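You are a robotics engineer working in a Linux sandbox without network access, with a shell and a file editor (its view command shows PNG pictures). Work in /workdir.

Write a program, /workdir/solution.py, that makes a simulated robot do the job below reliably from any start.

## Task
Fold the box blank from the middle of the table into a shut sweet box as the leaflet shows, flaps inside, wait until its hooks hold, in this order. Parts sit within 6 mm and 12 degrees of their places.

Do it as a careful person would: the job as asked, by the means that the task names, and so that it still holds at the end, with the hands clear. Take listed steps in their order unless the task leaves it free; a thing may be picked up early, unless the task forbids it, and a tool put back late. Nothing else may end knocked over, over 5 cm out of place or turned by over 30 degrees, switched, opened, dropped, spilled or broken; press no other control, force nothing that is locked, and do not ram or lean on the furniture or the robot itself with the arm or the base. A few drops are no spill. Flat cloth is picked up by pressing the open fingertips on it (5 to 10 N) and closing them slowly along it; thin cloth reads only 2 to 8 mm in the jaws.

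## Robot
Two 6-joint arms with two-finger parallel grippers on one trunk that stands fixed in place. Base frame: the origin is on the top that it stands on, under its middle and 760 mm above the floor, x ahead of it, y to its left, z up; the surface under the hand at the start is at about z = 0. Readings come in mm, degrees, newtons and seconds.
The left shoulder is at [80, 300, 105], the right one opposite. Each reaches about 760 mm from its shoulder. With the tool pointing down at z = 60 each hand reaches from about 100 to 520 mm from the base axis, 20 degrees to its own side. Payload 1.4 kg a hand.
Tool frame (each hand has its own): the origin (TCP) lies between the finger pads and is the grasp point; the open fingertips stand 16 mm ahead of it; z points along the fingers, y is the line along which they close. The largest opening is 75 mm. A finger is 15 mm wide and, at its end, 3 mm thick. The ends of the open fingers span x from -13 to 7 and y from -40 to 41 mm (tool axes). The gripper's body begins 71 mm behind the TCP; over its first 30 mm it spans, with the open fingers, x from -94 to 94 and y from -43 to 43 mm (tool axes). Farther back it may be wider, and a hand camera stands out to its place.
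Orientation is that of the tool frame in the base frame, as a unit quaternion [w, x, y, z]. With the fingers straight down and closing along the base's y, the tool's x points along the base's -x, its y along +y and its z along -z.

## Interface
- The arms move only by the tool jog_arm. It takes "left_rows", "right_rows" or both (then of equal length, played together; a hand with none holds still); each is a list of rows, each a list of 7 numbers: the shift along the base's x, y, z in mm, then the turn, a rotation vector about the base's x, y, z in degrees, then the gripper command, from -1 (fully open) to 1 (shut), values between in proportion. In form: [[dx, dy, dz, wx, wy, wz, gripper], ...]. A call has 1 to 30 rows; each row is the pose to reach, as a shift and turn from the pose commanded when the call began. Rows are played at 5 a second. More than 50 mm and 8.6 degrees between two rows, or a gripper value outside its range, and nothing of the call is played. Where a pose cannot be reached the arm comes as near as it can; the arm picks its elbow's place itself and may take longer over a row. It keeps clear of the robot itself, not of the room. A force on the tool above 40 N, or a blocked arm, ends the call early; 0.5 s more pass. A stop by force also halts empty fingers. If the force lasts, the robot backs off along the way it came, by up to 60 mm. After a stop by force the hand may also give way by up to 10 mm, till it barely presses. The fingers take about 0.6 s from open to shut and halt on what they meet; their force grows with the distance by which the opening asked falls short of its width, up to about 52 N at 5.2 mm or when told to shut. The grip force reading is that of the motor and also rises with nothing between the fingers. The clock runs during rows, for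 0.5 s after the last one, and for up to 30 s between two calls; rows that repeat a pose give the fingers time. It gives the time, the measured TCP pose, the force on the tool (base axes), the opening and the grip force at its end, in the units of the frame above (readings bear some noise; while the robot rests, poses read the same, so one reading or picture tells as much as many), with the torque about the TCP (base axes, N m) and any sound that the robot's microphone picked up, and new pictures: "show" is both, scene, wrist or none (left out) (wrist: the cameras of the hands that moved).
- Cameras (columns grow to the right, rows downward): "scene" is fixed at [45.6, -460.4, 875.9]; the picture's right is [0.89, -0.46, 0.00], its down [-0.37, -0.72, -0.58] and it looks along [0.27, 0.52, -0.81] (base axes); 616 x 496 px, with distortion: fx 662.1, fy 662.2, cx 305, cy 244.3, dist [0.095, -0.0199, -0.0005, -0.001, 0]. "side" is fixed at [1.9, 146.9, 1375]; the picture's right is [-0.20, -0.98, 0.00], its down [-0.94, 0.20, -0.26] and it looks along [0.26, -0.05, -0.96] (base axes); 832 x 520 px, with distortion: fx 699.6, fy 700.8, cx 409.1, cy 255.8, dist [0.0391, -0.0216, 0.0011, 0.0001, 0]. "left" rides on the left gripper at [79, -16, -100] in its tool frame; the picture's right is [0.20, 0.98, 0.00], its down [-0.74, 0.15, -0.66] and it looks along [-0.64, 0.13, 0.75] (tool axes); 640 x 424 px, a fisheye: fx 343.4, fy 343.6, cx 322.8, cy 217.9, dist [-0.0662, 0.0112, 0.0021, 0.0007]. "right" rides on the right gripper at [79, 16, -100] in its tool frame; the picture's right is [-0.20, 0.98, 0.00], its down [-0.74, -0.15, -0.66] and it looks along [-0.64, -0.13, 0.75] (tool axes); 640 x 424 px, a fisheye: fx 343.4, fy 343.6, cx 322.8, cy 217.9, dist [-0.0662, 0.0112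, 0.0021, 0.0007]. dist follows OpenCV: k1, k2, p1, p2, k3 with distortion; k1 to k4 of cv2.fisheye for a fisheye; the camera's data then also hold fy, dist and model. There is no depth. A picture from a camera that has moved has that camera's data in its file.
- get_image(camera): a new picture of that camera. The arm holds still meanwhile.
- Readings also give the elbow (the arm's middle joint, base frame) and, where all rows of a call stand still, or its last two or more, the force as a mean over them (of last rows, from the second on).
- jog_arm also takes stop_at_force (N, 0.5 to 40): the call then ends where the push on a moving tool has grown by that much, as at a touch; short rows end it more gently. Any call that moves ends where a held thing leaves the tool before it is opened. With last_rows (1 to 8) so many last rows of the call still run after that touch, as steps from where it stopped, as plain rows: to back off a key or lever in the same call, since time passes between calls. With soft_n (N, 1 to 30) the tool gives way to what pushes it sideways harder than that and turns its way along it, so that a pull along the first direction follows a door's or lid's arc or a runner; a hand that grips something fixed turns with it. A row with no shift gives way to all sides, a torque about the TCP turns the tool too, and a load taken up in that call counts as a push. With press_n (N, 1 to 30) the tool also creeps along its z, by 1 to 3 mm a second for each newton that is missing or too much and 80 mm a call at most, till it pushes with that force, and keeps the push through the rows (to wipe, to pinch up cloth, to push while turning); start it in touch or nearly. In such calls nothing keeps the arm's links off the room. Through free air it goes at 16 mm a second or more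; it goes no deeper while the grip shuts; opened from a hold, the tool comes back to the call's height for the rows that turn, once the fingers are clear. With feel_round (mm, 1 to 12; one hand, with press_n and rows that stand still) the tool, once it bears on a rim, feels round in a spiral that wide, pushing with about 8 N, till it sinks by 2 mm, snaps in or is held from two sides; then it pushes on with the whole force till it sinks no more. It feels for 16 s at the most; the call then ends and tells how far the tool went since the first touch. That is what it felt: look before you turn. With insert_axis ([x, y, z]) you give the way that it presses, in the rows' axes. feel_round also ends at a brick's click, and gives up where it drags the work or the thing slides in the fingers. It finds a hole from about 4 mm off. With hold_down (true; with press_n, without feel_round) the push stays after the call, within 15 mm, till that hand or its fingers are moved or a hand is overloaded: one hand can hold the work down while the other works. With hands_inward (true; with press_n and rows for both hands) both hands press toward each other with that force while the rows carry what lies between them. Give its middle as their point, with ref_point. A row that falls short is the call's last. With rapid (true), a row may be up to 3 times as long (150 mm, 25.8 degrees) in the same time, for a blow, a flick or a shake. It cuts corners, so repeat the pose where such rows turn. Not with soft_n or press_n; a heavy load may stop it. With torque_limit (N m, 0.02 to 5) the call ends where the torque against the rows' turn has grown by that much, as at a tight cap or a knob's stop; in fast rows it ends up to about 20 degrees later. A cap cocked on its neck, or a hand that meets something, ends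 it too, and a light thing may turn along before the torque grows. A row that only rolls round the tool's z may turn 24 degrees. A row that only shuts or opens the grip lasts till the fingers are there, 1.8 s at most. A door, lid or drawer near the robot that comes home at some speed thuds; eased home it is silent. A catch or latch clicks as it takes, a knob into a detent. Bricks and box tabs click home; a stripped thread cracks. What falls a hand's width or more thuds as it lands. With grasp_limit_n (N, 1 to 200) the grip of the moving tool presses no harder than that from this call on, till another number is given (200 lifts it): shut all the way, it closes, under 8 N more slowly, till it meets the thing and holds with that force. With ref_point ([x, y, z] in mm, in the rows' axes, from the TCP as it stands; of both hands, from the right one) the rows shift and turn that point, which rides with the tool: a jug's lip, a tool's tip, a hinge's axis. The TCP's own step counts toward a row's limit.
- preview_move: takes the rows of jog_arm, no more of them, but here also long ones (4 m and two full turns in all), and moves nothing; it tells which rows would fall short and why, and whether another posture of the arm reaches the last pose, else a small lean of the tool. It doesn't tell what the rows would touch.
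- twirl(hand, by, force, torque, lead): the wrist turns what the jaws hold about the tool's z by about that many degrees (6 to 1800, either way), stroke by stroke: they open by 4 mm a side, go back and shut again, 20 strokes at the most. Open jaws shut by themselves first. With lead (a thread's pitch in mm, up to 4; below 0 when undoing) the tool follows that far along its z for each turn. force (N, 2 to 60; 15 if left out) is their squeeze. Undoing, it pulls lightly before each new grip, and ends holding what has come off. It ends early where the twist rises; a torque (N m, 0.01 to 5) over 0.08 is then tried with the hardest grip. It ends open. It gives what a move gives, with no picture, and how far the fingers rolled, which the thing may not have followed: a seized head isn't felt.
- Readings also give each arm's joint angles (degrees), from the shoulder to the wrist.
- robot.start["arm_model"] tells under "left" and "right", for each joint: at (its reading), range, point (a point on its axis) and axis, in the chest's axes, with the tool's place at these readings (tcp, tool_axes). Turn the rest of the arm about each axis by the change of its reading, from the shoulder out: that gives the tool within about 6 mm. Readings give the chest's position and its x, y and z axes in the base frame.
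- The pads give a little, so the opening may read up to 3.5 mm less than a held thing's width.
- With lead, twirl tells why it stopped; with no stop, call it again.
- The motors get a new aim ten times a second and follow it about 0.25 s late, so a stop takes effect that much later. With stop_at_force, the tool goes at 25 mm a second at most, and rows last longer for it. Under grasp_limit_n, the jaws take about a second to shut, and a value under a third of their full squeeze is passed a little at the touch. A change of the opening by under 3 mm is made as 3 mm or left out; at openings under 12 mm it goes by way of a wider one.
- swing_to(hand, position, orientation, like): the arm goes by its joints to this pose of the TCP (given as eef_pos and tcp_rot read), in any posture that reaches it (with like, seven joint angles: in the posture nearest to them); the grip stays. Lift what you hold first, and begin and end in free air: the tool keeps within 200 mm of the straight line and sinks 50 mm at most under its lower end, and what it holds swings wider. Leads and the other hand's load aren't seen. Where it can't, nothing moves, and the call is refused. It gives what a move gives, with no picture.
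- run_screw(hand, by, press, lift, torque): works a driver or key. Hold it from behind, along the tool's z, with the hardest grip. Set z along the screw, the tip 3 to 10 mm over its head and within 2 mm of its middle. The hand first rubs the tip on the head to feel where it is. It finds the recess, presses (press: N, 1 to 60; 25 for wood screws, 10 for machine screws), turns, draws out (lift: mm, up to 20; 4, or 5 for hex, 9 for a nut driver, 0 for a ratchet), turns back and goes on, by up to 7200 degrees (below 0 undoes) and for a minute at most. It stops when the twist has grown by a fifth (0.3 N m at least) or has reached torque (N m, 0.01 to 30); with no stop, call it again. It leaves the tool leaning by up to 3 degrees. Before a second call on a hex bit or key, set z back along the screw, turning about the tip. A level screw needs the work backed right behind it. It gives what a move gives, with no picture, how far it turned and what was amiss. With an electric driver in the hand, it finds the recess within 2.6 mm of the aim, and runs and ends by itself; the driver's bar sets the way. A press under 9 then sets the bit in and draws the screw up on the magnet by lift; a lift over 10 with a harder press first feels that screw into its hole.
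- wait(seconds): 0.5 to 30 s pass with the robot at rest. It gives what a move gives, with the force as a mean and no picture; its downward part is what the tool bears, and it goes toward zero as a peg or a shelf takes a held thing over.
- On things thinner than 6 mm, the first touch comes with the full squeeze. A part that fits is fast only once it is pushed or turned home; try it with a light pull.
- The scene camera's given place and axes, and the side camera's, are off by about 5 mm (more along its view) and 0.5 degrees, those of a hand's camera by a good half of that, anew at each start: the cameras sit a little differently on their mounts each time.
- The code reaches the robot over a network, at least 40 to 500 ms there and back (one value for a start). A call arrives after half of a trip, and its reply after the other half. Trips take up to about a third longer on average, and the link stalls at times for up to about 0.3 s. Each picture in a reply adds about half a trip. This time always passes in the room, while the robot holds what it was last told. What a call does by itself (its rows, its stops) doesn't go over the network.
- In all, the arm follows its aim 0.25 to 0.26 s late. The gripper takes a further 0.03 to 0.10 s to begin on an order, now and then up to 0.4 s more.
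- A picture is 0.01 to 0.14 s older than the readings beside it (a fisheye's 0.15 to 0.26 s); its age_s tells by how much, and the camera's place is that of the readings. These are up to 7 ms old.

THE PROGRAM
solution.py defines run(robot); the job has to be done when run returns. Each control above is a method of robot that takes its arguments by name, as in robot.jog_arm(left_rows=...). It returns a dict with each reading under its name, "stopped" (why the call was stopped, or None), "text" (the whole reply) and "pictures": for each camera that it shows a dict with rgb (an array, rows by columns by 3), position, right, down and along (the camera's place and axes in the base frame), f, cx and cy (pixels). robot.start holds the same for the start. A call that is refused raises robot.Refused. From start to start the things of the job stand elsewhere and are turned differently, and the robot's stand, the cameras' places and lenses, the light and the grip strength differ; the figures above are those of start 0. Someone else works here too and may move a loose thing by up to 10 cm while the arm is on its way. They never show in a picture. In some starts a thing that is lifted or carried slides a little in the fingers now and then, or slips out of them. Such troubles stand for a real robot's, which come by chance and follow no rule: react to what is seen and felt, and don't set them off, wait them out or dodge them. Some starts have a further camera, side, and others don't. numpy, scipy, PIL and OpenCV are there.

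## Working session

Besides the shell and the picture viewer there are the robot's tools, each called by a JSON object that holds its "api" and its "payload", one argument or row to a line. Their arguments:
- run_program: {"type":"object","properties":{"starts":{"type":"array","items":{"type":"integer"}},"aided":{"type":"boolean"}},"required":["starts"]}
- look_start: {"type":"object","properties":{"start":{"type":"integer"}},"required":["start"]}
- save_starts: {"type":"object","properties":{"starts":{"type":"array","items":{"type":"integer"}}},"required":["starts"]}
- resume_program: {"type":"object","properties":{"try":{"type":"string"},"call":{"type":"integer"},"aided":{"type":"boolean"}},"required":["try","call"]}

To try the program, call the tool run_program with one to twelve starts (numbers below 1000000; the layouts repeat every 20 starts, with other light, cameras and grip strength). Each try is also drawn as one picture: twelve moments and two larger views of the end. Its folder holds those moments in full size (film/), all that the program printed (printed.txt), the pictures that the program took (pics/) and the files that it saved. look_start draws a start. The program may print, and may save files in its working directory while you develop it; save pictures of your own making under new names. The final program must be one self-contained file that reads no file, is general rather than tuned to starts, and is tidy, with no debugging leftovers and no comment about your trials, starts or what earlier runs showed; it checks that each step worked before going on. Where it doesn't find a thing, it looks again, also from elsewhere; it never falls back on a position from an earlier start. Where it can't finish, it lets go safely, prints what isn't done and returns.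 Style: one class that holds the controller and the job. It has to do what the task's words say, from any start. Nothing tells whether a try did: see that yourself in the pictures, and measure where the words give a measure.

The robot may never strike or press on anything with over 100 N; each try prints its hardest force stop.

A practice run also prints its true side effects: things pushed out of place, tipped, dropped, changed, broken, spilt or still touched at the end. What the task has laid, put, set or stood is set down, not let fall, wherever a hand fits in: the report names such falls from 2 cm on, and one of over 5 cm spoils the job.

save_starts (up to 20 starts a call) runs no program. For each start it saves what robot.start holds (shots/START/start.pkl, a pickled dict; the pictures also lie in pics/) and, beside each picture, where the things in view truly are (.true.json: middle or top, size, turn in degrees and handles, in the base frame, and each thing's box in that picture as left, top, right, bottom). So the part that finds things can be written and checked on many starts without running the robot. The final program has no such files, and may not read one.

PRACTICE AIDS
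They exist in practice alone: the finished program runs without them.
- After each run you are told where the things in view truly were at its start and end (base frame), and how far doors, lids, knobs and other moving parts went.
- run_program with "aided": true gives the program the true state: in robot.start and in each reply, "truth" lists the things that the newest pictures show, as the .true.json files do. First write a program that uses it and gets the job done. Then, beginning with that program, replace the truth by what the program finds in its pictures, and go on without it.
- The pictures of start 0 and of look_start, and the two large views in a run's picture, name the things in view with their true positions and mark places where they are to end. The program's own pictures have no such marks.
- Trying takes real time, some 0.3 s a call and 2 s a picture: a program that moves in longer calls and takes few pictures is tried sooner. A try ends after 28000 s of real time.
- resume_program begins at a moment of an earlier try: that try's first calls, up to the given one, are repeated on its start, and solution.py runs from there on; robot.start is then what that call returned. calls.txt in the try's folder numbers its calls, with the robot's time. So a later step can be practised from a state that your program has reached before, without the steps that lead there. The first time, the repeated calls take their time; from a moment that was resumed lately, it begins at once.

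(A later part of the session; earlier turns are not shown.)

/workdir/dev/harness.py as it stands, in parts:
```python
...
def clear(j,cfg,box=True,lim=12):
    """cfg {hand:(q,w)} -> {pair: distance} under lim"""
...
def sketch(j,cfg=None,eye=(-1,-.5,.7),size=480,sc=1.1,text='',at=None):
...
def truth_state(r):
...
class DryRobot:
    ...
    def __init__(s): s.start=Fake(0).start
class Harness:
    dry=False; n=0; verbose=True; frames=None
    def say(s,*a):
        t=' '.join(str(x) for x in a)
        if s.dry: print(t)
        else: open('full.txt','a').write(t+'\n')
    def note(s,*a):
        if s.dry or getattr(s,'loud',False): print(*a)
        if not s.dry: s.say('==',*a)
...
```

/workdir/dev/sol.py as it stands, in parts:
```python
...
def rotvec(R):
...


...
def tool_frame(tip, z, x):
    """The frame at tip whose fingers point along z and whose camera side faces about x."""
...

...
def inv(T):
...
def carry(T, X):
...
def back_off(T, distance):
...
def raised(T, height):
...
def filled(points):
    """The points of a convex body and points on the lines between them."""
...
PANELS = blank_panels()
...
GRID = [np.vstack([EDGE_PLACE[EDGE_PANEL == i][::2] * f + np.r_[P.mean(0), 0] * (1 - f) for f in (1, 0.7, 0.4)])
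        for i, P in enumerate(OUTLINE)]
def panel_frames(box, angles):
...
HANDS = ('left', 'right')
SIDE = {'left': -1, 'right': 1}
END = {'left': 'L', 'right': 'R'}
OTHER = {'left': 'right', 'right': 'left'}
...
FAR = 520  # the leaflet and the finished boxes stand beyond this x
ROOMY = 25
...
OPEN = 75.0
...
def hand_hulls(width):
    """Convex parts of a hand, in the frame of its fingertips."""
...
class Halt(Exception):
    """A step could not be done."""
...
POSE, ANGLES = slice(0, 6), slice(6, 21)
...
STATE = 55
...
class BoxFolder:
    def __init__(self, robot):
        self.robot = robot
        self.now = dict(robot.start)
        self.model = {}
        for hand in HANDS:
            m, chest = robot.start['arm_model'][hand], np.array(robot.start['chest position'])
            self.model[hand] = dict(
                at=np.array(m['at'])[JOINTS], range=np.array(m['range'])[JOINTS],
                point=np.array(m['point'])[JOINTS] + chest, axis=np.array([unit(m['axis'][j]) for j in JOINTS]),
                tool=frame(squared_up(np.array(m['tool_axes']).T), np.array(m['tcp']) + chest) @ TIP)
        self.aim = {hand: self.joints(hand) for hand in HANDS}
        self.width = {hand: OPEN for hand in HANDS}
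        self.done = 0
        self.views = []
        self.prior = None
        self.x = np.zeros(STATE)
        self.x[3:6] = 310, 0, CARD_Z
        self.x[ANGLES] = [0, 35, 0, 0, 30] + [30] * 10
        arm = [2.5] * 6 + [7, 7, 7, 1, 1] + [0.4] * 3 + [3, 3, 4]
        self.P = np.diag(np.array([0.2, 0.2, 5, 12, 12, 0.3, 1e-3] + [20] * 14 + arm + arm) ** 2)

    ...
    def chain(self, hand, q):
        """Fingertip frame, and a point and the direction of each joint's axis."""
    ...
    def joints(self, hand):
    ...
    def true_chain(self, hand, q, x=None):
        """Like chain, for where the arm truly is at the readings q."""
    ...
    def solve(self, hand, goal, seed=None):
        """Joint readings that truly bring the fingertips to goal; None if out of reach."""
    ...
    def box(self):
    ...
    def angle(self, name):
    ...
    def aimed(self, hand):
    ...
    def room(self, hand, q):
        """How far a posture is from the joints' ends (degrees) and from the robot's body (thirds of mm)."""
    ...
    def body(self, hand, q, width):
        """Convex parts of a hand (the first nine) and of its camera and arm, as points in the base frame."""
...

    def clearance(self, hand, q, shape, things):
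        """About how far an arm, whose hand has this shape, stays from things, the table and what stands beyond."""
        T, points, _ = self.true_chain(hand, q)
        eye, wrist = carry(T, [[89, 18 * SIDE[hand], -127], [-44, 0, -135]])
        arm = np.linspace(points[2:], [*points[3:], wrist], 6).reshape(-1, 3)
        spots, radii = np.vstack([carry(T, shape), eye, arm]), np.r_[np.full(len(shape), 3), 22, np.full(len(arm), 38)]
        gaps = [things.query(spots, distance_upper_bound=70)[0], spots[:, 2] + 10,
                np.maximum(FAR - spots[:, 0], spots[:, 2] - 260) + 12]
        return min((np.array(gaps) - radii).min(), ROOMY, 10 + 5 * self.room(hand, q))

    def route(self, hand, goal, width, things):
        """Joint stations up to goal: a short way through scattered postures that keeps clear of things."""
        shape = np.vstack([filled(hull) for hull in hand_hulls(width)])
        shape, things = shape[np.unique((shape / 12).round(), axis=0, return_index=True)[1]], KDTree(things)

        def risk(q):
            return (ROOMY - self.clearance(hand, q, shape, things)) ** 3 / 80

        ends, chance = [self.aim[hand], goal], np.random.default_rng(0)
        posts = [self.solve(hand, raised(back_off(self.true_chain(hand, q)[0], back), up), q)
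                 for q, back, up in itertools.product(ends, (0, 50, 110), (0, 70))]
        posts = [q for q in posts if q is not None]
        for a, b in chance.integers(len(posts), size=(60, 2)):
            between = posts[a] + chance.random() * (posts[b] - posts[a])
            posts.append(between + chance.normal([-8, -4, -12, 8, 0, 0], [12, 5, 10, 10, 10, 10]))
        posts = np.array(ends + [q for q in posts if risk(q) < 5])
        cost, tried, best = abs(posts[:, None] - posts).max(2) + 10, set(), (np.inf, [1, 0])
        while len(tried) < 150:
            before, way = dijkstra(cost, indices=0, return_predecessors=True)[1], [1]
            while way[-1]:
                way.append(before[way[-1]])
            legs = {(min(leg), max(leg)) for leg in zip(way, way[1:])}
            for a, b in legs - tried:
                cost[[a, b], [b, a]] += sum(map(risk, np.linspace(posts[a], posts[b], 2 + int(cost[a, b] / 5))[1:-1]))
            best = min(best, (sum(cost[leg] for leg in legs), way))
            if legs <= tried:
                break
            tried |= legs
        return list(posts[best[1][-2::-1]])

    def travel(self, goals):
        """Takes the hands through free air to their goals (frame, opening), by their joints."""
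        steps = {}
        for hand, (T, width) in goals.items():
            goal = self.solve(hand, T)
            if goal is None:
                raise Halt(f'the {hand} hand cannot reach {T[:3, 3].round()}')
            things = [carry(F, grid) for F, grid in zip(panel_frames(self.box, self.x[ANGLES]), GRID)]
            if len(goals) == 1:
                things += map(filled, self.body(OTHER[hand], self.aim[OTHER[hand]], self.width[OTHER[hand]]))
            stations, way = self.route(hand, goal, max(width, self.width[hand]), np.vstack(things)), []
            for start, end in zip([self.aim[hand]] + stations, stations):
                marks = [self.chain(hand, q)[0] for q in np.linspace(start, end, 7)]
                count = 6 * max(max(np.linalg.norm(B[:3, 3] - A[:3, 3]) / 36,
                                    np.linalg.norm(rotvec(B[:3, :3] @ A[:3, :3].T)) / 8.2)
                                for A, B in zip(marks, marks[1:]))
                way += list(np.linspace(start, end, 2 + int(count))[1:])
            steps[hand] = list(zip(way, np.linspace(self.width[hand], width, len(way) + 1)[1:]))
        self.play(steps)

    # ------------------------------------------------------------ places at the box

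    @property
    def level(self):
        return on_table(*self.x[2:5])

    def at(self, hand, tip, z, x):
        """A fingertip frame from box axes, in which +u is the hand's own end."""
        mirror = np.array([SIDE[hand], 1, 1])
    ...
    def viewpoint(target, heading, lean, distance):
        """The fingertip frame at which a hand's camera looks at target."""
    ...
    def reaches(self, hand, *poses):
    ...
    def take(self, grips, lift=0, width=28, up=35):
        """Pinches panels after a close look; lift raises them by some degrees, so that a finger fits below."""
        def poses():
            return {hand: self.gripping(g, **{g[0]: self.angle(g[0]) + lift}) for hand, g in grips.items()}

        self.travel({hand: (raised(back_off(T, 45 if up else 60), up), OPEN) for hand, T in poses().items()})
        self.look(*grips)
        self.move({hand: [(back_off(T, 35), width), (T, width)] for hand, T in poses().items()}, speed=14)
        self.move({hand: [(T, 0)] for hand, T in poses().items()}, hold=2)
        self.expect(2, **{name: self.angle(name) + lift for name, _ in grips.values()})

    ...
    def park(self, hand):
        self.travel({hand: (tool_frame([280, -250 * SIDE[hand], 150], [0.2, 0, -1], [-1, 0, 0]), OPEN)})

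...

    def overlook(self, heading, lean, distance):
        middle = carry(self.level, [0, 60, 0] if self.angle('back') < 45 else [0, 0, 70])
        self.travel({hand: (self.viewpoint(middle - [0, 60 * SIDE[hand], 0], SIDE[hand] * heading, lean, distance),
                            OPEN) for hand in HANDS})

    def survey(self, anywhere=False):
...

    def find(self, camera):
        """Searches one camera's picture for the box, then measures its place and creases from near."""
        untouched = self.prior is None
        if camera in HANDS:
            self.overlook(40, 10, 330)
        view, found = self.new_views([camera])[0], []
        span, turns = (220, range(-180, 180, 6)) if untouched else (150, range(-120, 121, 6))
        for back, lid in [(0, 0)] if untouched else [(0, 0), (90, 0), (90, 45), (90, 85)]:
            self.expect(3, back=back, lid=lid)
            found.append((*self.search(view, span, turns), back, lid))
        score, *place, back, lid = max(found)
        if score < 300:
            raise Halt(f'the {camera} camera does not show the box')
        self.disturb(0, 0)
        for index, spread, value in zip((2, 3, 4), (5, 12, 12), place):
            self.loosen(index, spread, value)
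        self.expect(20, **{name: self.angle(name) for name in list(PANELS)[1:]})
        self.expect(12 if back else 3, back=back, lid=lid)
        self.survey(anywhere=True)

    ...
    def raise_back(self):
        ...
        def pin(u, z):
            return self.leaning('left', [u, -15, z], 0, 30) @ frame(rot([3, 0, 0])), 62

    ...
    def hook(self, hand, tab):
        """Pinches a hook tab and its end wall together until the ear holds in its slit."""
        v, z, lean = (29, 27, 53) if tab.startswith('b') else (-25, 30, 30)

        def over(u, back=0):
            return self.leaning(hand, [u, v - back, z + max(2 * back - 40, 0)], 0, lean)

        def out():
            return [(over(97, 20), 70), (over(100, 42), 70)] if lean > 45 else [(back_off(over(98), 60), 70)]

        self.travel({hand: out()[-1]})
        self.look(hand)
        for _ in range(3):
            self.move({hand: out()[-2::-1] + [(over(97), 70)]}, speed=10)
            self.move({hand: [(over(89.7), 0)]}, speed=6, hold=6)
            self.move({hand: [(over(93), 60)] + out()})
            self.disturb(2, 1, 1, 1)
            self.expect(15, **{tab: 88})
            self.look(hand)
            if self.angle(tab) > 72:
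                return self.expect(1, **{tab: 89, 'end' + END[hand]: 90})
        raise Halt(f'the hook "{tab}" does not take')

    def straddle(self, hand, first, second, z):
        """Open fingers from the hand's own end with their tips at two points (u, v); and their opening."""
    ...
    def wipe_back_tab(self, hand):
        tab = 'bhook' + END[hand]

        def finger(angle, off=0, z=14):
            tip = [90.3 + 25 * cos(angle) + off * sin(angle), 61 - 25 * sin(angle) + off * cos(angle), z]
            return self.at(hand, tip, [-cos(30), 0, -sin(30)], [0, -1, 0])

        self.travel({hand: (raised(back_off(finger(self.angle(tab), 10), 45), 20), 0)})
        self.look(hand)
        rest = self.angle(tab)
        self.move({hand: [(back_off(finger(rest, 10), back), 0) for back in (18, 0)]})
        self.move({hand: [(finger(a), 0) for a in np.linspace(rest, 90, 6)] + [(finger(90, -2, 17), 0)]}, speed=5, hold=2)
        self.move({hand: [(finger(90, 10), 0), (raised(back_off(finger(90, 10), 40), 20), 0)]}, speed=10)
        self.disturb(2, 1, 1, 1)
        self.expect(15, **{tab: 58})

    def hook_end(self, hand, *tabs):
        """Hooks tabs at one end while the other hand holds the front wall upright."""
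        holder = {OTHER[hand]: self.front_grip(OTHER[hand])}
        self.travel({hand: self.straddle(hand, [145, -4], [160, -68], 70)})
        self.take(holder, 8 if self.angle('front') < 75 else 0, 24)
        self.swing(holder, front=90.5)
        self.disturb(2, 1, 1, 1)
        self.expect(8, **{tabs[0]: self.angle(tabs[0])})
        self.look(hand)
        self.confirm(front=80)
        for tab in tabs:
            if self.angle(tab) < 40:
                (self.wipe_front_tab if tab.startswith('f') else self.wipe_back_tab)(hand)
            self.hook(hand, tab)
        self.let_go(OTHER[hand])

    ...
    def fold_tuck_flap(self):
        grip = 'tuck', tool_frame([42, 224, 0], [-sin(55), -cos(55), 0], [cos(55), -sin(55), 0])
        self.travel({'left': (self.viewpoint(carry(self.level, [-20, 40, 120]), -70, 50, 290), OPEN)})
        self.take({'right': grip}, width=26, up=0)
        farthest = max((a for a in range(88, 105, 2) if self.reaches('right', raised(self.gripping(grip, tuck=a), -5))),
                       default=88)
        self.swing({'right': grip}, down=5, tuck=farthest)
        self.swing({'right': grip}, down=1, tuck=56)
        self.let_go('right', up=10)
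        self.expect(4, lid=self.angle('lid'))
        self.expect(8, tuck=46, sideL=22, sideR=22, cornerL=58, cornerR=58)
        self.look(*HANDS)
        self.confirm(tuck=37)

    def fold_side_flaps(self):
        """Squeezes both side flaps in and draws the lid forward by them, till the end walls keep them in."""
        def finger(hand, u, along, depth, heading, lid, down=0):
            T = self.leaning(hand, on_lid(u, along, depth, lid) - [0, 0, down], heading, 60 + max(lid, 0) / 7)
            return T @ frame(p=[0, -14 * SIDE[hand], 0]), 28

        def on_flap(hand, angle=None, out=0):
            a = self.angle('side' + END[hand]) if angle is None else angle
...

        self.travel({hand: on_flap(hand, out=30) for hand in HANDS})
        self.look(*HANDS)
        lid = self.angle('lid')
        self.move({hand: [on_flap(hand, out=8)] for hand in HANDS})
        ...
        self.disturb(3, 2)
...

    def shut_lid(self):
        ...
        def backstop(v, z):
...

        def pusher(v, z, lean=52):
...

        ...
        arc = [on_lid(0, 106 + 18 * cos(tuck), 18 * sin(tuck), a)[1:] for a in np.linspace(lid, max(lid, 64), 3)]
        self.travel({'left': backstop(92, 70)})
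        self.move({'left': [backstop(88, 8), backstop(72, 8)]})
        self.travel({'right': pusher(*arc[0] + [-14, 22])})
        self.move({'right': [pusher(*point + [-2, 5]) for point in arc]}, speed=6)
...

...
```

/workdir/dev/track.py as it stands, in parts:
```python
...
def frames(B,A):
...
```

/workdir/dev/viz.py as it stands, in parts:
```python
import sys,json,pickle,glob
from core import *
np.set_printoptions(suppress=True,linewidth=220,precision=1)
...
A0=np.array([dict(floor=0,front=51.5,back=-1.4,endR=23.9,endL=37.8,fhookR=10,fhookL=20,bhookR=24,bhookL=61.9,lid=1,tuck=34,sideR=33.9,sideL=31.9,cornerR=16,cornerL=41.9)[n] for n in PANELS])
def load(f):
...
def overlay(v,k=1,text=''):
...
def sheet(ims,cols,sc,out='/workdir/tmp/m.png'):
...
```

```bash
cd /workdir; sed -i 's/@ frame(rot(\[3, 0, 0\])), 62/@ frame(rot([-3, 0, 0])), 62/' dev/sol.py; sed -i 's/^from core import \*/from sol import */' dev/viz.py; python - <<'E'
s=open('dev/harness.py').read()
i=s.index('class Harness:')
s=s[:i]+'''def who():
    f=sys._getframe(2); out=[]
    while f and len(out)<2:
        n=f.f_code.co_name
        if n not in('move','play','look','script','run','start','<module>'): out.append(f'{n}:{f.f_lineno}')
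        f=f.f_back
    return '/'.join(out[::-1])
class Harness:
    dry=False; n=0; frames=None; loud=False; boxcheck=True
    def say(s,*a):
        t=' '.join(str(x) for x in a)
        if s.dry or s.loud and t.startswith('=='): print(t)
        if not s.dry: open('full.txt','a').write(t+'\\n')
    def save(s):
        if not s.dry:
            os.makedirs('st',exist_ok=True)
            pickle.dump({k:v for k,v in s.__dict__.items() if k not in('robot','views','now','loud')}|{'now':{k:v for k,v in s.now.items() if k!='pictures'},'views':[]},open(f'st/{s.n}.pkl','wb'))
    def resume(s,run,n):
        s.__dict__.update(pickle.load(open(f'/workdir/runs/{run}/st/{n}.pkl','rb'))); s.views=[]
        s.x,s.P=s.x[:STATE].copy(),s.P[:STATE,:STATE].copy()
    def call(s,tool,**a):
        if s.dry: return
        s.save()
        r=super().call(tool,**a); s.n+=1
        if 'truth' in r:
            b,t=truth_state(r); s.tr=getattr(s,'tr',{})|t; s.fresh=t
            if b: s.tb=b
        if tool=='get_image': return r
        for l in r['text'].split('\\n'):
            if l and not (l.startswith(('t:','left_','right_','chest')) or 'joints allow' in l): s.say('    >',l[:250])
        return r
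    def changes(s):
        b=getattr(s,'tb',None); old=s.__dict__.setdefault('told',{}); new={k:v for k,v in getattr(s,'fresh',{}).items() if abs(v-old.get(k,999))>=2}; old.update(new)
        return ('%d %d %d y%d t%d '%(*b['centre'],round((b['yaw']+270)%360-180),b['tilt']) if b else '')+' '.join(f'{k}={v:.0f}' for k,v in new.items())
    def play(s,steps,hold=0):
        if s.dry:
            N=max(map(len,steps.values())); worst={}
            for i in sorted({*range(0,N,2),N-1}):
                cfg={h:steps[h][min(i,len(steps[h])-1)] if h in steps else (s.aim[h],s.width[h]) for h in HANDS}
                for k,d in clear(s,cfg,box=s.boxcheck).items(): worst[k]=min(worst.get(k,99),d)
            for h in steps: s.aim[h],s.width[h]=steps[h][-1]
            mg=min(np.minimum(q-s.model[h]['range'][:,0],s.model[h]['range'][:,1]-q).min() for h in steps for q,_ in steps[h])
            s.time=getattr(s,'time',0)+(N+hold)*.2+.8
            print(f'{len(s.frames)} {who()} {"".join(h[0] for h in steps)} rows {N} margin {mg:.0f}',' '.join(f'{k}={d:.0f}' for k,d in sorted(worst.items(),key=lambda x:x[1])[:7]))
            s.snap(who()); return
        try: super().play(steps,hold)
        finally:
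            s.say(f"== #{s.n} t={s.now['t']:.0f} {who()}",s.changes()); t='     '
            for h in steps:
                E=inv(s.box)@s.pose(h); A=inv(s.box)@s.aimed(h)
                t+=f" | {h[0]} at {E[:3,3]} err {E[:3,3]-A[:3,3]} {rotvec(E[:3,:3]@A[:3,:3].T)} F {np.array(s.now[h+'_force'])@s.box[:3,:3]} w {s.now[h+'_width']}"
            s.say(t)
    def look(s,*c,**k):
        if s.dry: s.time=getattr(s,'time',0)+1.5; return
        super().look(*c,**k)
    def absorb(s,views,anywhere=False):
        t=time.time(); q=super().absorb(views,anywhere); os.makedirs('ov',exist_ok=True)
        for v in views: cv2.imwrite(f"ov/{s.n:03d}_{v['name']}.jpg",overlay(v,1,f'{q:.2f}'))
        sd=np.sqrt(np.diag(s.P))[ANGLES]; fresh=getattr(s,'fresh',{})
        s.say(f'#{s.n} look {tuple(v["name"] for v in views)} share {q:.2f} pose',s.x[POSE],'true',getattr(s,'tb',{}).get('centre'),' '.join(f"{n}={s.angle(n):.0f}"+(f"({s.tr[n]:.0f})" if n in fresh else '')+('?' if sd[i]>3 else '') for i,n in enumerate(PANELS) if i),f'{time.time()-t:.1f}s')
        off=' '.join(f'{n}={s.angle(n):.0f}({s.tr[n]:.0f})' for n in fresh if abs(s.angle(n)-s.tr[n])>5 and n!='fhookR')
        s.say(f'== #{s.n}   seen {q:.2f} {who()}',off)
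        return q
    def withdraw(s):
        e=sys.exc_info()[1]; s.say(f'== #{s.n} HALT step {s.done}: {e}')
        if s.dry or s.once: raise SystemExit
        super().withdraw()
    once=False
    def snap(s,text=''):
        if s.dry: s.frames.append((text,copy.deepcopy({k:getattr(s,k) for k in('x','aim','width')})))
    def shot(s,*cams):
        if s.dry: return
        os.makedirs('ov',exist_ok=True)
        for c in cams: cv2.imwrite(f'ov/{s.n+1:03d}_{c}.jpg',s.call('get_image',camera=c)['pictures'][c]['rgb'][...,::-1])
    def pose(s,h): return s.aimed(h) if s.dry else super().pose(h)
    def find(s,camera):
        if not s.dry: return super().find(camera)
        if s.prior is None: s.x[2:5]=eval(os.environ.get('AT','-90,270,-15')); s.x[ANGLES]=A0; s.prior=1
        s.survey()

def start(cls,robot):
    if 'arm_model' not in robot.start:
        j=cls(DryRobot()); j.robot=robot
    else: j=cls(robot)
    try: j.script()
    except Halt as e: j.say('== HALT',e); print('HALT',e)
    except SystemExit: pass
    j.say('== END',' '.join(f'{k}={v:.0f}' for k,v in getattr(j,'tr',{}).items()))
    j.save()
'''
open('dev/harness.py','w').write(s)
E
cat > dev/full.py <<'E'
import sys; sys.path.insert(0,'/workdir/dev')
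from harness import *
class Dev(Harness,BoxFolder):
    def script(s): s.run()
def run(robot): start(Dev,robot)
E
cp dev/full.py solution.py
cat > tmp/dry.py <<'E'
import sys; sys.path.insert(0,'dev'); sys.path.insert(0,'.')
from harness import *
import solution
j=solution.Dev(DryRobot()); j.dry=True; j.frames=[]
try: j.script()
except Halt as e: print('HALT',e)
except SystemExit: pass
print('time',j.time); pickle.dump(j.frames,open('tmp/frames.pkl','wb'))
E
cat > tmp/show.py <<'E'
import sys; sys.path.insert(0,'dev')
from harness import *
j=BoxFolder(DryRobot()); F=pickle.load(open('tmp/frames.pkl','rb')); eyes=eval(sys.argv[2]) if len(sys.argv)>2 else [(-1,-.5,.7)]; ims=[]
for i in map(int,sys.argv[1].split(',')):
    t,st=F[i]; j.__dict__.update(st)
    ims+=[sketch(j,eye=e,text=f'{i} {t}') for e in eyes]
sheet(ims,min(3,len(ims)),1)
E
time python tmp/dry.py > tmp/dry.txt; cut -c1-190 tmp/dry.txt
```

```text
0 overlook:798/travel:706 lr rows 8 margin 7 
1 overlook:798/travel:706 lr rows 6 margin 14 
2 take:758/travel:706 lr rows 14 margin 16 
3 raise_walls:878/take:760 lr rows 6 margin 6 r.f/table=4 r.f/endR=5 l.f/endL=5 l.f/fhookL=7 l.f/table=8
4 raise_walls:878/take:761 lr rows 2 margin 6 r.f/endR=-2 l.f/endL=-2 l.f/fhookL=8 r.f/table=10
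5 raise_walls:879/swing:769 lr rows 10 margin 9 l.f/endL=-3 r.f/endR=-1 l.f/fhookL=12
6 raise_walls:880/swing:769 r rows 8 margin 33 r.f/endR=-1 l.f/endL=-0
7 raise_walls:881/let_go:778 r rows 8 margin 32 l.f/endL=-0 r.f/endR=12
8 take:758/travel:706 r rows 16 margin 17 l.f/endL=-0
9 raise_walls:884/take:760 r rows 6 margin 11 l.f/endL=-0 r.f/front=5
10 raise_walls:884/take:761 r rows 1 margin 11 r.f/front=-3 l.f/endL=-0 r.rack/front=7
11 raise_walls:886/swing:769 r rows 6 margin 14 r.f/front=-4 l.f/endL=-0 r.rack/front=5
12 raise_walls:887/swing:769 r rows 8 margin 8 r.f/front=-4 l.f/endL=-0 l.f/front=3 l.f/fhookL=4 r.rack/front=5
13 raise_walls:888/let_go:778 r rows 8 margin 8 l.f/endL=-0 r.f/table=11 r.f/front=12
14 take:758/travel:706 r rows 16 margin 20 l.f/endL=-0
15 raise_back:903/take:760 r rows 7 margin 47 l.f/endL=-0 r.f/table=1 r.w5/FAR=3 r.f/sideR=7
16 raise_back:903/take:761 r rows 2 margin 50 r.f/sideR=-0 l.f/endL=-0 r.w5/FAR=3 r.f/table=6
17 raise_walls:890/raise_back:904 l rows 1 margin 44 r.f/sideR=-0 r.w5/FAR=3 l.f/endL=6 r.f/table=11
18 raise_walls:890/raise_back:905 l rows 9 margin 46 l.f/table=-3 l.f/floor=-1 r.f/sideR=-0 l.f/endL=1 r.w5/FAR=3 r.f/table=11
19 raise_back:906/swing:769 r rows 8 margin 16 l.f/table=-3 l.f/floor=-1 l.f/endL=1 r.f/sideR=1
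20 raise_walls:890/raise_back:909 r rows 1 margin 16 l.f/table=-3 l.f/floor=-1 l.f/endL=1 r.f/sideR=2
21 raise_walls:890/raise_back:910 r rows 6 margin 22 l.f/table=-3 l.f/floor=-1 l.f/endL=1 r.f/sideR=2 r.f/cornerR=5 r.rack/cornerR=5
22 raise_walls:890/raise_back:911 r rows 1 margin 41 l.f/table=-3 l.f/floor=-1 r.f/sideR=-0 l.f/endL=1 r.rack/cornerR=5 r.f/cornerR=5
23 raise_back:912/swing:769 r rows 10 margin 27 l.f/table=-3 l.f/floor=-1 l.f/endL=1 r.f/sideR=2
24 raise_walls:890/raise_back:914 r rows 1 margin 25 l.f/table=-3 l.f/floor=-1 l.f/endL=1 r.f/sideR=2 l.f/sideL=6 r.rack/cornerR=9 r.f/cornerR=9
25 raise_walls:890/raise_back:917 l rows 7 margin 47 l.f/endL=-0 l.f/floor=5 l.f/table=6 l.f/sideL=7 r.f/sideR=7 r.rack/cornerR=11 r.f/cornerR=11
26 hook:930/travel:706 l rows 1 margin 39 r.f/sideR=7 r.rack/cornerR=11 r.f/cornerR=11
27 raise_walls:891/hook:933 l rows 7 margin 33 r.f/sideR=7 r.rack/cornerR=11 r.f/cornerR=11 l.rack/cornerL=11
28 raise_walls:891/hook:934 l rows 6 margin 34 l.f/endL=-1 l.rack/endL=1 l.f/bhookL=2 l.f/cornerL=3 r.f/sideR=7 l.rack/cornerL=9 l.f/sideL=10
29 raise_walls:891/hook:935 l rows 10 margin 33 l.f/bhookL=3 l.f/cornerL=3 r.f/sideR=7 l.f/endL=9 l.rack/endL=10 l.rack/cornerL=10 l.f/sideL=10
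30 raise_walls:892/let_go:778 r rows 7 margin 25 r.f/sideR=1
31 hook_end:986/travel:706 l rows 18 margin 13 l.cam/PILE=12
32 take:758/travel:706 r rows 8 margin 21 l.cam/PILE=12
33 hook_end:987/take:760 r rows 6 margin 12 r.f/front=5 l.cam/PILE=12
34 hook_end:987/take:761 r rows 1 margin 12 r.f/front=-3 r.rack/front=7 l.cam/PILE=12
35 hook_end:988/swing:769 r rows 6 margin 15 r.f/front=-4 r.rack/front=5 l.cam/PILE=12
36 hook_end:995/wipe_front_tab:958 l rows 7 margin 31 r.f/front=-0 l.f/endL=4 r.rack/front=5 l.cam/PILE=5
37 hook_end:995/wipe_front_tab:959 l rows 10 margin 25 l.rack/cornerL=-1 l.f/endL=-1 r.f/front=-0 l.f/fhookL=0 r.rack/front=5 l.rack/sideL=10 l.f/front=10
38 hook_end:995/wipe_front_tab:961 l rows 8 margin 27 r.f/front=-0 l.rack/cornerL=2 l.cam/PILE=3 l.f/endL=5 r.rack/front=5 l.f/fhookL=7
39 hook:930/travel:706 l rows 17 margin 8 r.f/front=-0 r.rack/front=5
40 hook_end:996/hook:933 l rows 7 margin 35 r.f/front=-0 r.rack/front=5 l.f/front=7
41 hook_end:996/hook:934 l rows 6 margin 46 l.f/fhookL=-2 l.f/endL=-1 r.f/front=-0 r.rack/front=5 l.f/front=7
42 hook_end:996/hook:935 l rows 9 margin 33 l.f/fhookL=-2 r.f/front=-0 r.rack/front=5 l.f/front=7 l.f/endL=9
43 hook_end:997/let_go:778 r rows 8 margin 30 r.f/front=12
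44 hook_end:986/travel:706 r rows 4 margin 15 
45 take:758/travel:706 l rows 14 margin 22 
46 hook_end:987/take:760 l rows 7 margin 33 l.f/front=12
47 hook_end:987/take:761 l rows 1 margin 33 l.f/front=-0 l.rack/front=5
48 hook_end:988/swing:769 l rows 1 margin 33 l.f/front=-0 l.rack/front=5
49 hook_end:995/wipe_front_tab:954 r rows 5 margin 15 l.f/front=-0 l.rack/front=5 r.cam/table=8 r.f/endR=10
50 hook_end:995/wipe_front_tab:955 r rows 11 margin 21 r.f/endR=-1 l.f/front=-0 l.rack/front=5 r.cam/table=8 r.f/fhookR=12
51 hook_end:995/wipe_front_tab:959 r rows 10 margin 24 l.f/front=-0 r.f/fhookR=2 l.rack/front=5 r.f/endR=8 r.f/front=11 r.rack/cornerR=12
52 hook_end:995/wipe_front_tab:961 r rows 8 margin 16 l.f/front=-0 l.rack/front=5 r.f/endR=6
53 hook:930/travel:706 r rows 19 margin 15 l.f/front=-0 l.rack/front=5
54 hook_end:996/hook:933 r rows 7 margin 35 l.f/front=-0 l.rack/front=5 r.f/front=7
55 hook_end:996/hook:934 r rows 6 margin 41 r.f/fhookR=-2 r.f/endR=-1 l.f/front=-0 l.rack/front=5 r.f/front=7
56 hook_end:996/hook:935 r rows 9 margin 33 r.f/fhookR=-2 l.f/front=-0 l.rack/front=5 r.f/front=7 r.f/endR=9
57 wipe_back_tab:974/travel:706 r rows 19 margin 10 l.f/front=-0 l.rack/front=5 r.w5/FAR=11
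58 hook_end:995/wipe_back_tab:977 r rows 6 margin 28 l.f/front=-0 l.rack/front=5 r.f/bhookR=10
59 hook_end:995/wipe_back_tab:978 r rows 14 margin 28 r.f/bhookR=-4 r.f/endR=-0 l.f/front=-0 l.rack/front=5 r.f/back=7 r.rack/sideR=8 r.f/sideR=8
60 hook_end:995/wipe_back_tab:979 r rows 8 margin 28 r.f/bhookR=-2 l.f/front=-0 r.f/endR=4 l.rack/front=5 r.f/back=11
61 hook:930/travel:706 r rows 23 margin 9 l.f/front=-0 l.rack/front=5
62 hook_end:996/hook:933 r rows 7 margin 27 l.f/front=-0 l.rack/front=5 r.f/front=11
63 hook_end:996/hook:934 r rows 6 margin 28 r.f/endR=-1 l.f/front=-0 r.rack/endR=1 r.f/bhookR=3 l.rack/front=5
64 hook_end:996/hook:935 r rows 10 margin 27 l.f/front=-0 r.f/bhookR=3 l.rack/front=5 r.f/endR=8 r.f/front=11 r.rack/endR=12
65 hook_end:997/let_go:778 l rows 8 margin 33 l.f/front=12
66 take:758/travel:706 lr rows 12 margin 22 l.rack/r.f=5
67 fold_corner_tabs:1010/take:760 lr rows 5 margin 25 l.f/sideL=9 r.f/sideR=12
68 fold_corner_tabs:1010/take:761 lr rows 2 margin 36 r.f/cornerR=-0 l.f/cornerL=-0 l.f/sideL=8 r.f/sideR=12
69 fold_corner_tabs:1011/swing:769 lr rows 14 margin 26 r.f/cornerR=-1 l.f/cornerL=-1 l.f/sideL=9 l.f/tuck=9 r.f/sideR=12
70 fold_corner_tabs:1012/swing:769 lr rows 14 margin 27 l.f/cornerL=-2 r.f/cornerR=-1 r.f/tuck=9 l.f/tuck=9
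71 fold_corner_tabs:1013/swing:769 lr rows 10 margin 30 r.f/cornerR=-1 l.f/cornerL=-0 r.f/tuck=10
72 fold_corner_tabs:1014/let_go:778 lr rows 8 margin 24 l.f/sideL=9 r.f/cornerR=12 l.f/cornerL=12
73 fold_tuck_flap:1022/travel:706 l rows 8 margin 27 
74 take:758/travel:706 r rows 11 margin 27 
75 fold_tuck_flap:1023/take:760 r rows 5 margin 46 r.f/cornerR=8 r.f/lid=10
76 fold_tuck_flap:1023/take:761 r rows 2 margin 46 r.f/tuck=-0 r.f/cornerR=6 r.rack/cornerR=6 r.rack/tuck=7 r.f/lid=8
77 fold_tuck_flap:1026/swing:769 r rows 10 margin 3 r.f/tuck=-4 r.rack/cornerR=3 r.f/cornerR=3 r.f/lid=5 r.rack/tuck=6
78 fold_tuck_flap:1027/swing:769 r rows 6 margin 7 r.f/tuck=-1 r.f/cornerR=5 r.rack/cornerR=5 r.rack/tuck=7 r.f/lid=7
79 fold_tuck_flap:1028/let_go:778 r rows 8 margin 28 r.f/cornerR=8 r.f/lid=9 r.f/tuck=11
80 fold_side_flaps:1044/travel:706 lr rows 21 margin 28 
81 fold_side_flaps:1047 lr rows 2 margin 28 l.f/sideL=10 r.f/sideR=10
82 fold_side_flaps:1048 lr rows 18 margin 30 l.f/cornerL=-4 r.f/cornerR=-4 l.f/sideL=-2 r.f/sideR=-2 l.rack/cornerL=8
83 fold_side_flaps:1051 lr rows 18 margin 7 r.f/sideR=-1 l.f/sideL=-1 r.f/cornerR=0 l.f/cornerL=0
84 fold_side_flaps:1053 lr rows 8 margin 6 
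85 shut_lid:1070/travel:706 l rows 10 margin 22 
86 shut_lid:1071 l rows 8 margin 24 l.rack/lid=4 l.rack/back=5 l.f/lid=5 l.f/back=5 l.f/table=6
87 shut_lid:1072/travel:706 r rows 16 margin 18 l.rack/lid=4 l.rack/back=5 l.f/lid=5 l.f/back=5 l.f/table=6
88 shut_lid:1073 r rows 10 margin 33 r.f/tuck=-1 l.rack/lid=4 l.rack/back=5 l.f/lid=5 l.f/back=5 l.f/table=6
89 shut_lid:1074 rl rows 12 margin 29 r.rack/tuck=-7 l.f/back=-6 l.f/lid=-6 r.f/tuck=-4 r.rack/cornerR=-3 l.rack/lid=-3 l.rack/back=3
90 shut_lid:1076 r rows 5 margin 27 r.rack/tuck=-13 r.rack/cornerR=-6 l.f/back=-5 l.f/lid=-5 r.f/tuck=-4 l.rack/lid=-3 l.rack/back=3
91 shut_lid:1078 rl rows 6 margin 25 l.f/back=-4 l.f/lid=-4 r.f/tuck=-1 r.f/lid=-1 r.f/front=2 l.rack/lid=2 l.rack/back=3
92 shut_lid:1079 rl rows 5 margin 22 
93 shut_lid:1080 r rows 6 margin 37 r.f/lid=2 r.f/tuck=2
94 shut_lid:1081 r rows 5 margin 33 r.f/tuck=-2 r.f/lid=-1 r.f/front=3
95 shut_lid:1082 r rows 7 margin 35 r.f/tuck=-2 r.f/lid=-1 r.f/front=7
Could not shut the lid: the left hand cannot reach [181. 119. 194.].
== #0 HALT step 6: the left hand cannot reach [181. 119. 194.]
time 283.7000000000005
real	0m14.026s
user	0m14.181s
sys	0m0.036s
```

```bash
cd /workdir; python - <<'E'
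s=open('dev/sol.py').read()
def rep(a,b):
    global s
    assert s.count(a)==1,(s.count(a),a)
    s=s.replace(a,b)
i=s.index("    def clearance(self"); j=s.index("    # ------------------------------------------------------------ places at the box")
s=s[:i]+'''    def clearance_gauge(self, hand, width):
        """A function that tells about how far a posture stays from the box, the other arm and the room."""
        shape = np.vstack([filled(hull) for hull in hand_hulls(width)])
        shape = shape[np.unique((shape / 12).round(), axis=0, return_index=True)[1]]
        other = self.body(OTHER[hand], self.aim[OTHER[hand]], self.width[OTHER[hand]])
        things = KDTree(np.vstack([*map(carry, panel_frames(self.box, self.x[ANGLES]), GRID), *map(filled, other)]))

        def clearance(q):
            T, points, _ = self.true_chain(hand, q)
            eye, wrist = carry(T, [[89, 18 * SIDE[hand], -127], [-44, 0, -135]])
            arm = np.linspace(points[2:], [*points[3:], wrist], 6).reshape(-1, 3)
            spots = np.vstack([carry(T, shape), eye, arm])
            radii = np.r_[np.full(len(shape), 3), 22, np.full(len(arm), 38)]
            gaps = [things.query(spots, distance_upper_bound=70)[0], spots[:, 2] + 10,
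                    np.maximum(FAR - spots[:, 0], spots[:, 2] - 260) + 12]
            return min((np.array(gaps) - radii).min(), ROOMY, 10 + 5 * self.room(hand, q))

        return clearance

    def route(self, hand, goal, clearance):
        """Joint stations up to goal: a short way through scattered postures that keeps clear of things."""
        def risk(q):
            return (ROOMY - clearance(q)) ** 3 / 80

'''+s[s.index("        ends, chance = [self.aim[hand], goal]"):s.index("    def travel(self, goals):")]+'''    def travel(self, hand, T, width=OPEN):
        """Takes a hand through free air to the frame T, by its joints."""
        goal, way = self.solve(hand, T), []
        if goal is None:
            raise Halt(f'the {hand} hand cannot reach {T[:3, 3].round()}')
        stations = self.route(hand, goal, self.clearance_gauge(hand, max(width, self.width[hand])))
        for start, end in zip([self.aim[hand]] + stations, stations):
            marks = [self.chain(hand, q)[0] for q in np.linspace(start, end, 7)]
            count = 6 * max(max(np.linalg.norm(B[:3, 3] - A[:3, 3]) / 36,
                                np.linalg.norm(rotvec(B[:3, :3] @ A[:3, :3].T)) / 8.2)
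                            for A, B in zip(marks, marks[1:]))
            way += list(np.linspace(start, end, 2 + int(count))[1:])
        self.play({hand: list(zip(way, np.linspace(self.width[hand], width, len(way) + 1)[1:]))})

'''+s[j:]
rep('''        self.travel({hand: (raised(back_off(T, 45 if up else 60), up), OPEN) for hand, T in poses().items()})
''','''        for hand, T in poses().items():
            self.travel(hand, raised(back_off(T, 45 if up else 60), up))
''')
rep("self.travel({hand: (tool_frame([280, -250 * SIDE[hand], 150], [0.2, 0, -1], [-1, 0, 0]), OPEN)})","self.travel(hand, tool_frame([280, -250 * SIDE[hand], 150], [0.2, 0, -1], [-1, 0, 0]))")
i=s.index("    def overlook(self"); j=s.index("    def find(self, camera)")
s=s[:i]+'''    def overlook(self, hand, heading):
        """Takes a hand's camera to where it sees the whole box from about this heading."""
        middle = carry(self.level, [0, 60, 0] if self.angle('back') < 45 else [0, 0, 60]) - [0, 60 * SIDE[hand], 0]
        clearance = self.clearance_gauge(hand, OPEN)
        for less, lean, distance in itertools.product((0, 25, 50), (8, 20, 35), (300, 275)):
            T = self.viewpoint(middle, SIDE[hand] * (heading - less), lean, distance)
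            if self.reaches(hand, T) and clearance(self.solve(hand, T)) > 20:
                return self.travel(hand, T)
        self.park(hand)

    def survey(self, anywhere=False):
        for heading in (40, 85):
            for hand in HANDS:
                self.overlook(hand, heading)
            self.look(*HANDS, anywhere=anywhere and heading == 40)

'''+s[j:]
rep("self.overlook(40, 10, 330)","self.overlook(camera, 40)")
rep("self.travel({hand: out()[-1]})","self.travel(hand, *out()[-1])")
rep("self.travel({hand: (raised(back_off(finger(self.angle(tab), 10), 45), 20), 0)})","self.travel(hand, raised(back_off(finger(self.angle(tab), 10), 45), 20), 0)")
rep("self.travel({hand: self.straddle(hand, [145, -4], [160, -68], 70)})","self.travel(hand, *self.straddle(hand, [145, -4], [160, -68], 70))")
rep("self.travel({'left': (self.viewpoint(carry(self.level, [-20, 40, 120]), -70, 50, 290), OPEN)})","self.travel('left', self.viewpoint(carry(self.level, [-20, 40, 120]), -70, 50, 290))")
rep("        self.travel({hand: on_flap(hand, out=30) for hand in HANDS})\n","        for hand in HANDS:\n            self.travel(hand, *on_flap(hand, out=30))\n")
rep("self.travel({'left': backstop(92, 70)})","self.travel('left', *backstop(92, 70))")
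rep("self.travel({'right': pusher(*arc[0] + [-14, 22])})","self.travel('right', *pusher(*arc[0] + [-14, 22]))")
open('dev/sol.py','w').write(s)
E
python tmp/dry.py > tmp/dry.txt; grep -E "travel|Could|time" tmp/dry.txt | cut -c1-150; grep -n "hook:" tmp/dry.txt | head -4 | cut -c1-100
```

```text
0 overlook:804/travel:706 l rows 8 margin 10 
1 overlook:804/travel:706 r rows 7 margin 7 
2 overlook:804/travel:706 l rows 6 margin 13 
3 overlook:804/travel:706 r rows 6 margin 13 
4 take:759/travel:706 l rows 14 margin 16 
5 take:759/travel:706 r rows 12 margin 15 
11 take:759/travel:706 r rows 16 margin 17 l.f/endL=-0
17 take:759/travel:706 r rows 16 margin 20 l.f/endL=-0
29 hook:936/travel:706 l rows 1 margin 39 r.f/sideR=7 r.rack/cornerR=11 r.f/cornerR=11
34 hook_end:992/travel:706 l rows 18 margin 13 l.cam/PILE=12
35 take:759/travel:706 r rows 8 margin 21 l.cam/PILE=12
42 hook:936/travel:706 l rows 17 margin 8 r.f/front=-0 r.rack/front=5
47 hook_end:992/travel:706 r rows 4 margin 15 
48 take:759/travel:706 l rows 14 margin 22 
56 hook:936/travel:706 r rows 19 margin 15 l.f/front=-0 l.rack/front=5
60 wipe_back_tab:980/travel:706 r rows 19 margin 10 l.f/front=-0 l.rack/front=5 r.w5/FAR=11
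64 hook:936/travel:706 r rows 23 margin 9 l.f/front=-0 l.rack/front=5
69 take:759/travel:706 l rows 10 margin 24 
70 take:759/travel:706 r rows 12 margin 22 
77 fold_tuck_flap:1028/travel:706 l rows 8 margin 27 
78 take:759/travel:706 r rows 11 margin 27 
84 fold_side_flaps:1051/travel:706 l rows 21 margin 30 
85 fold_side_flaps:1051/travel:706 r rows 18 margin 28 
90 shut_lid:1077/travel:706 l rows 10 margin 22 
92 shut_lid:1079/travel:706 r rows 16 margin 18 l.rack/lid=4 l.rack/back=5 l.f/lid=5 l.f/back=5 l.f/table=6
101 overlook:804/travel:706 l rows 10 margin 4 l.rack/r.rack=9 l.rack/r.f=9
102 overlook:804/travel:706 r rows 5 margin 7 
103 overlook:804/travel:706 l rows 6 margin 6 
104 overlook:804/travel:706 r rows 6 margin 5 
time 309.90000000000066
30:29 hook:936/travel:706 l rows 1 margin 39 r.f/sideR=7 r.rack/cornerR=11 r.f/cornerR=11
31:30 raise_walls:897/hook:939 l rows 7 margin 33 r.f/sideR=7 r.rack/cornerR=11 r.f/cornerR=11 l.rac
32:31 raise_walls:897/hook:940 l rows 6 margin 34 l.f/endL=-1 l.rack/endL=1 l.f/bhookL=2 l.f/cornerL
33:32 raise_walls:897/hook:941 l rows 10 margin 33 l.f/bhookL=3 l.f/cornerL=3 r.f/sideR=7 l.f/endL=9
```

```bash
cd /workdir; wc -l dev/*.py; cat solution.py
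```

```text
   676 dev/core.py
   676 dev/core_v1.py
    74 dev/ctl.py
     5 dev/full.py
    32 dev/geo.py
   172 dev/harness.py
   204 dev/job.py
   204 dev/job_v1.py
    47 dev/kin.py
    19 dev/model0.py
    12 dev/mont.py
    14 dev/replay.py
  1129 dev/sol.py
   168 dev/track.py
    23 dev/viz.py
  3455 total
import sys; sys.path.insert(0,'/workdir/dev')
from harness import *
class Dev(Harness,BoxFolder):
    def script(s): s.run()
def run(robot): start(Dev,robot)
```

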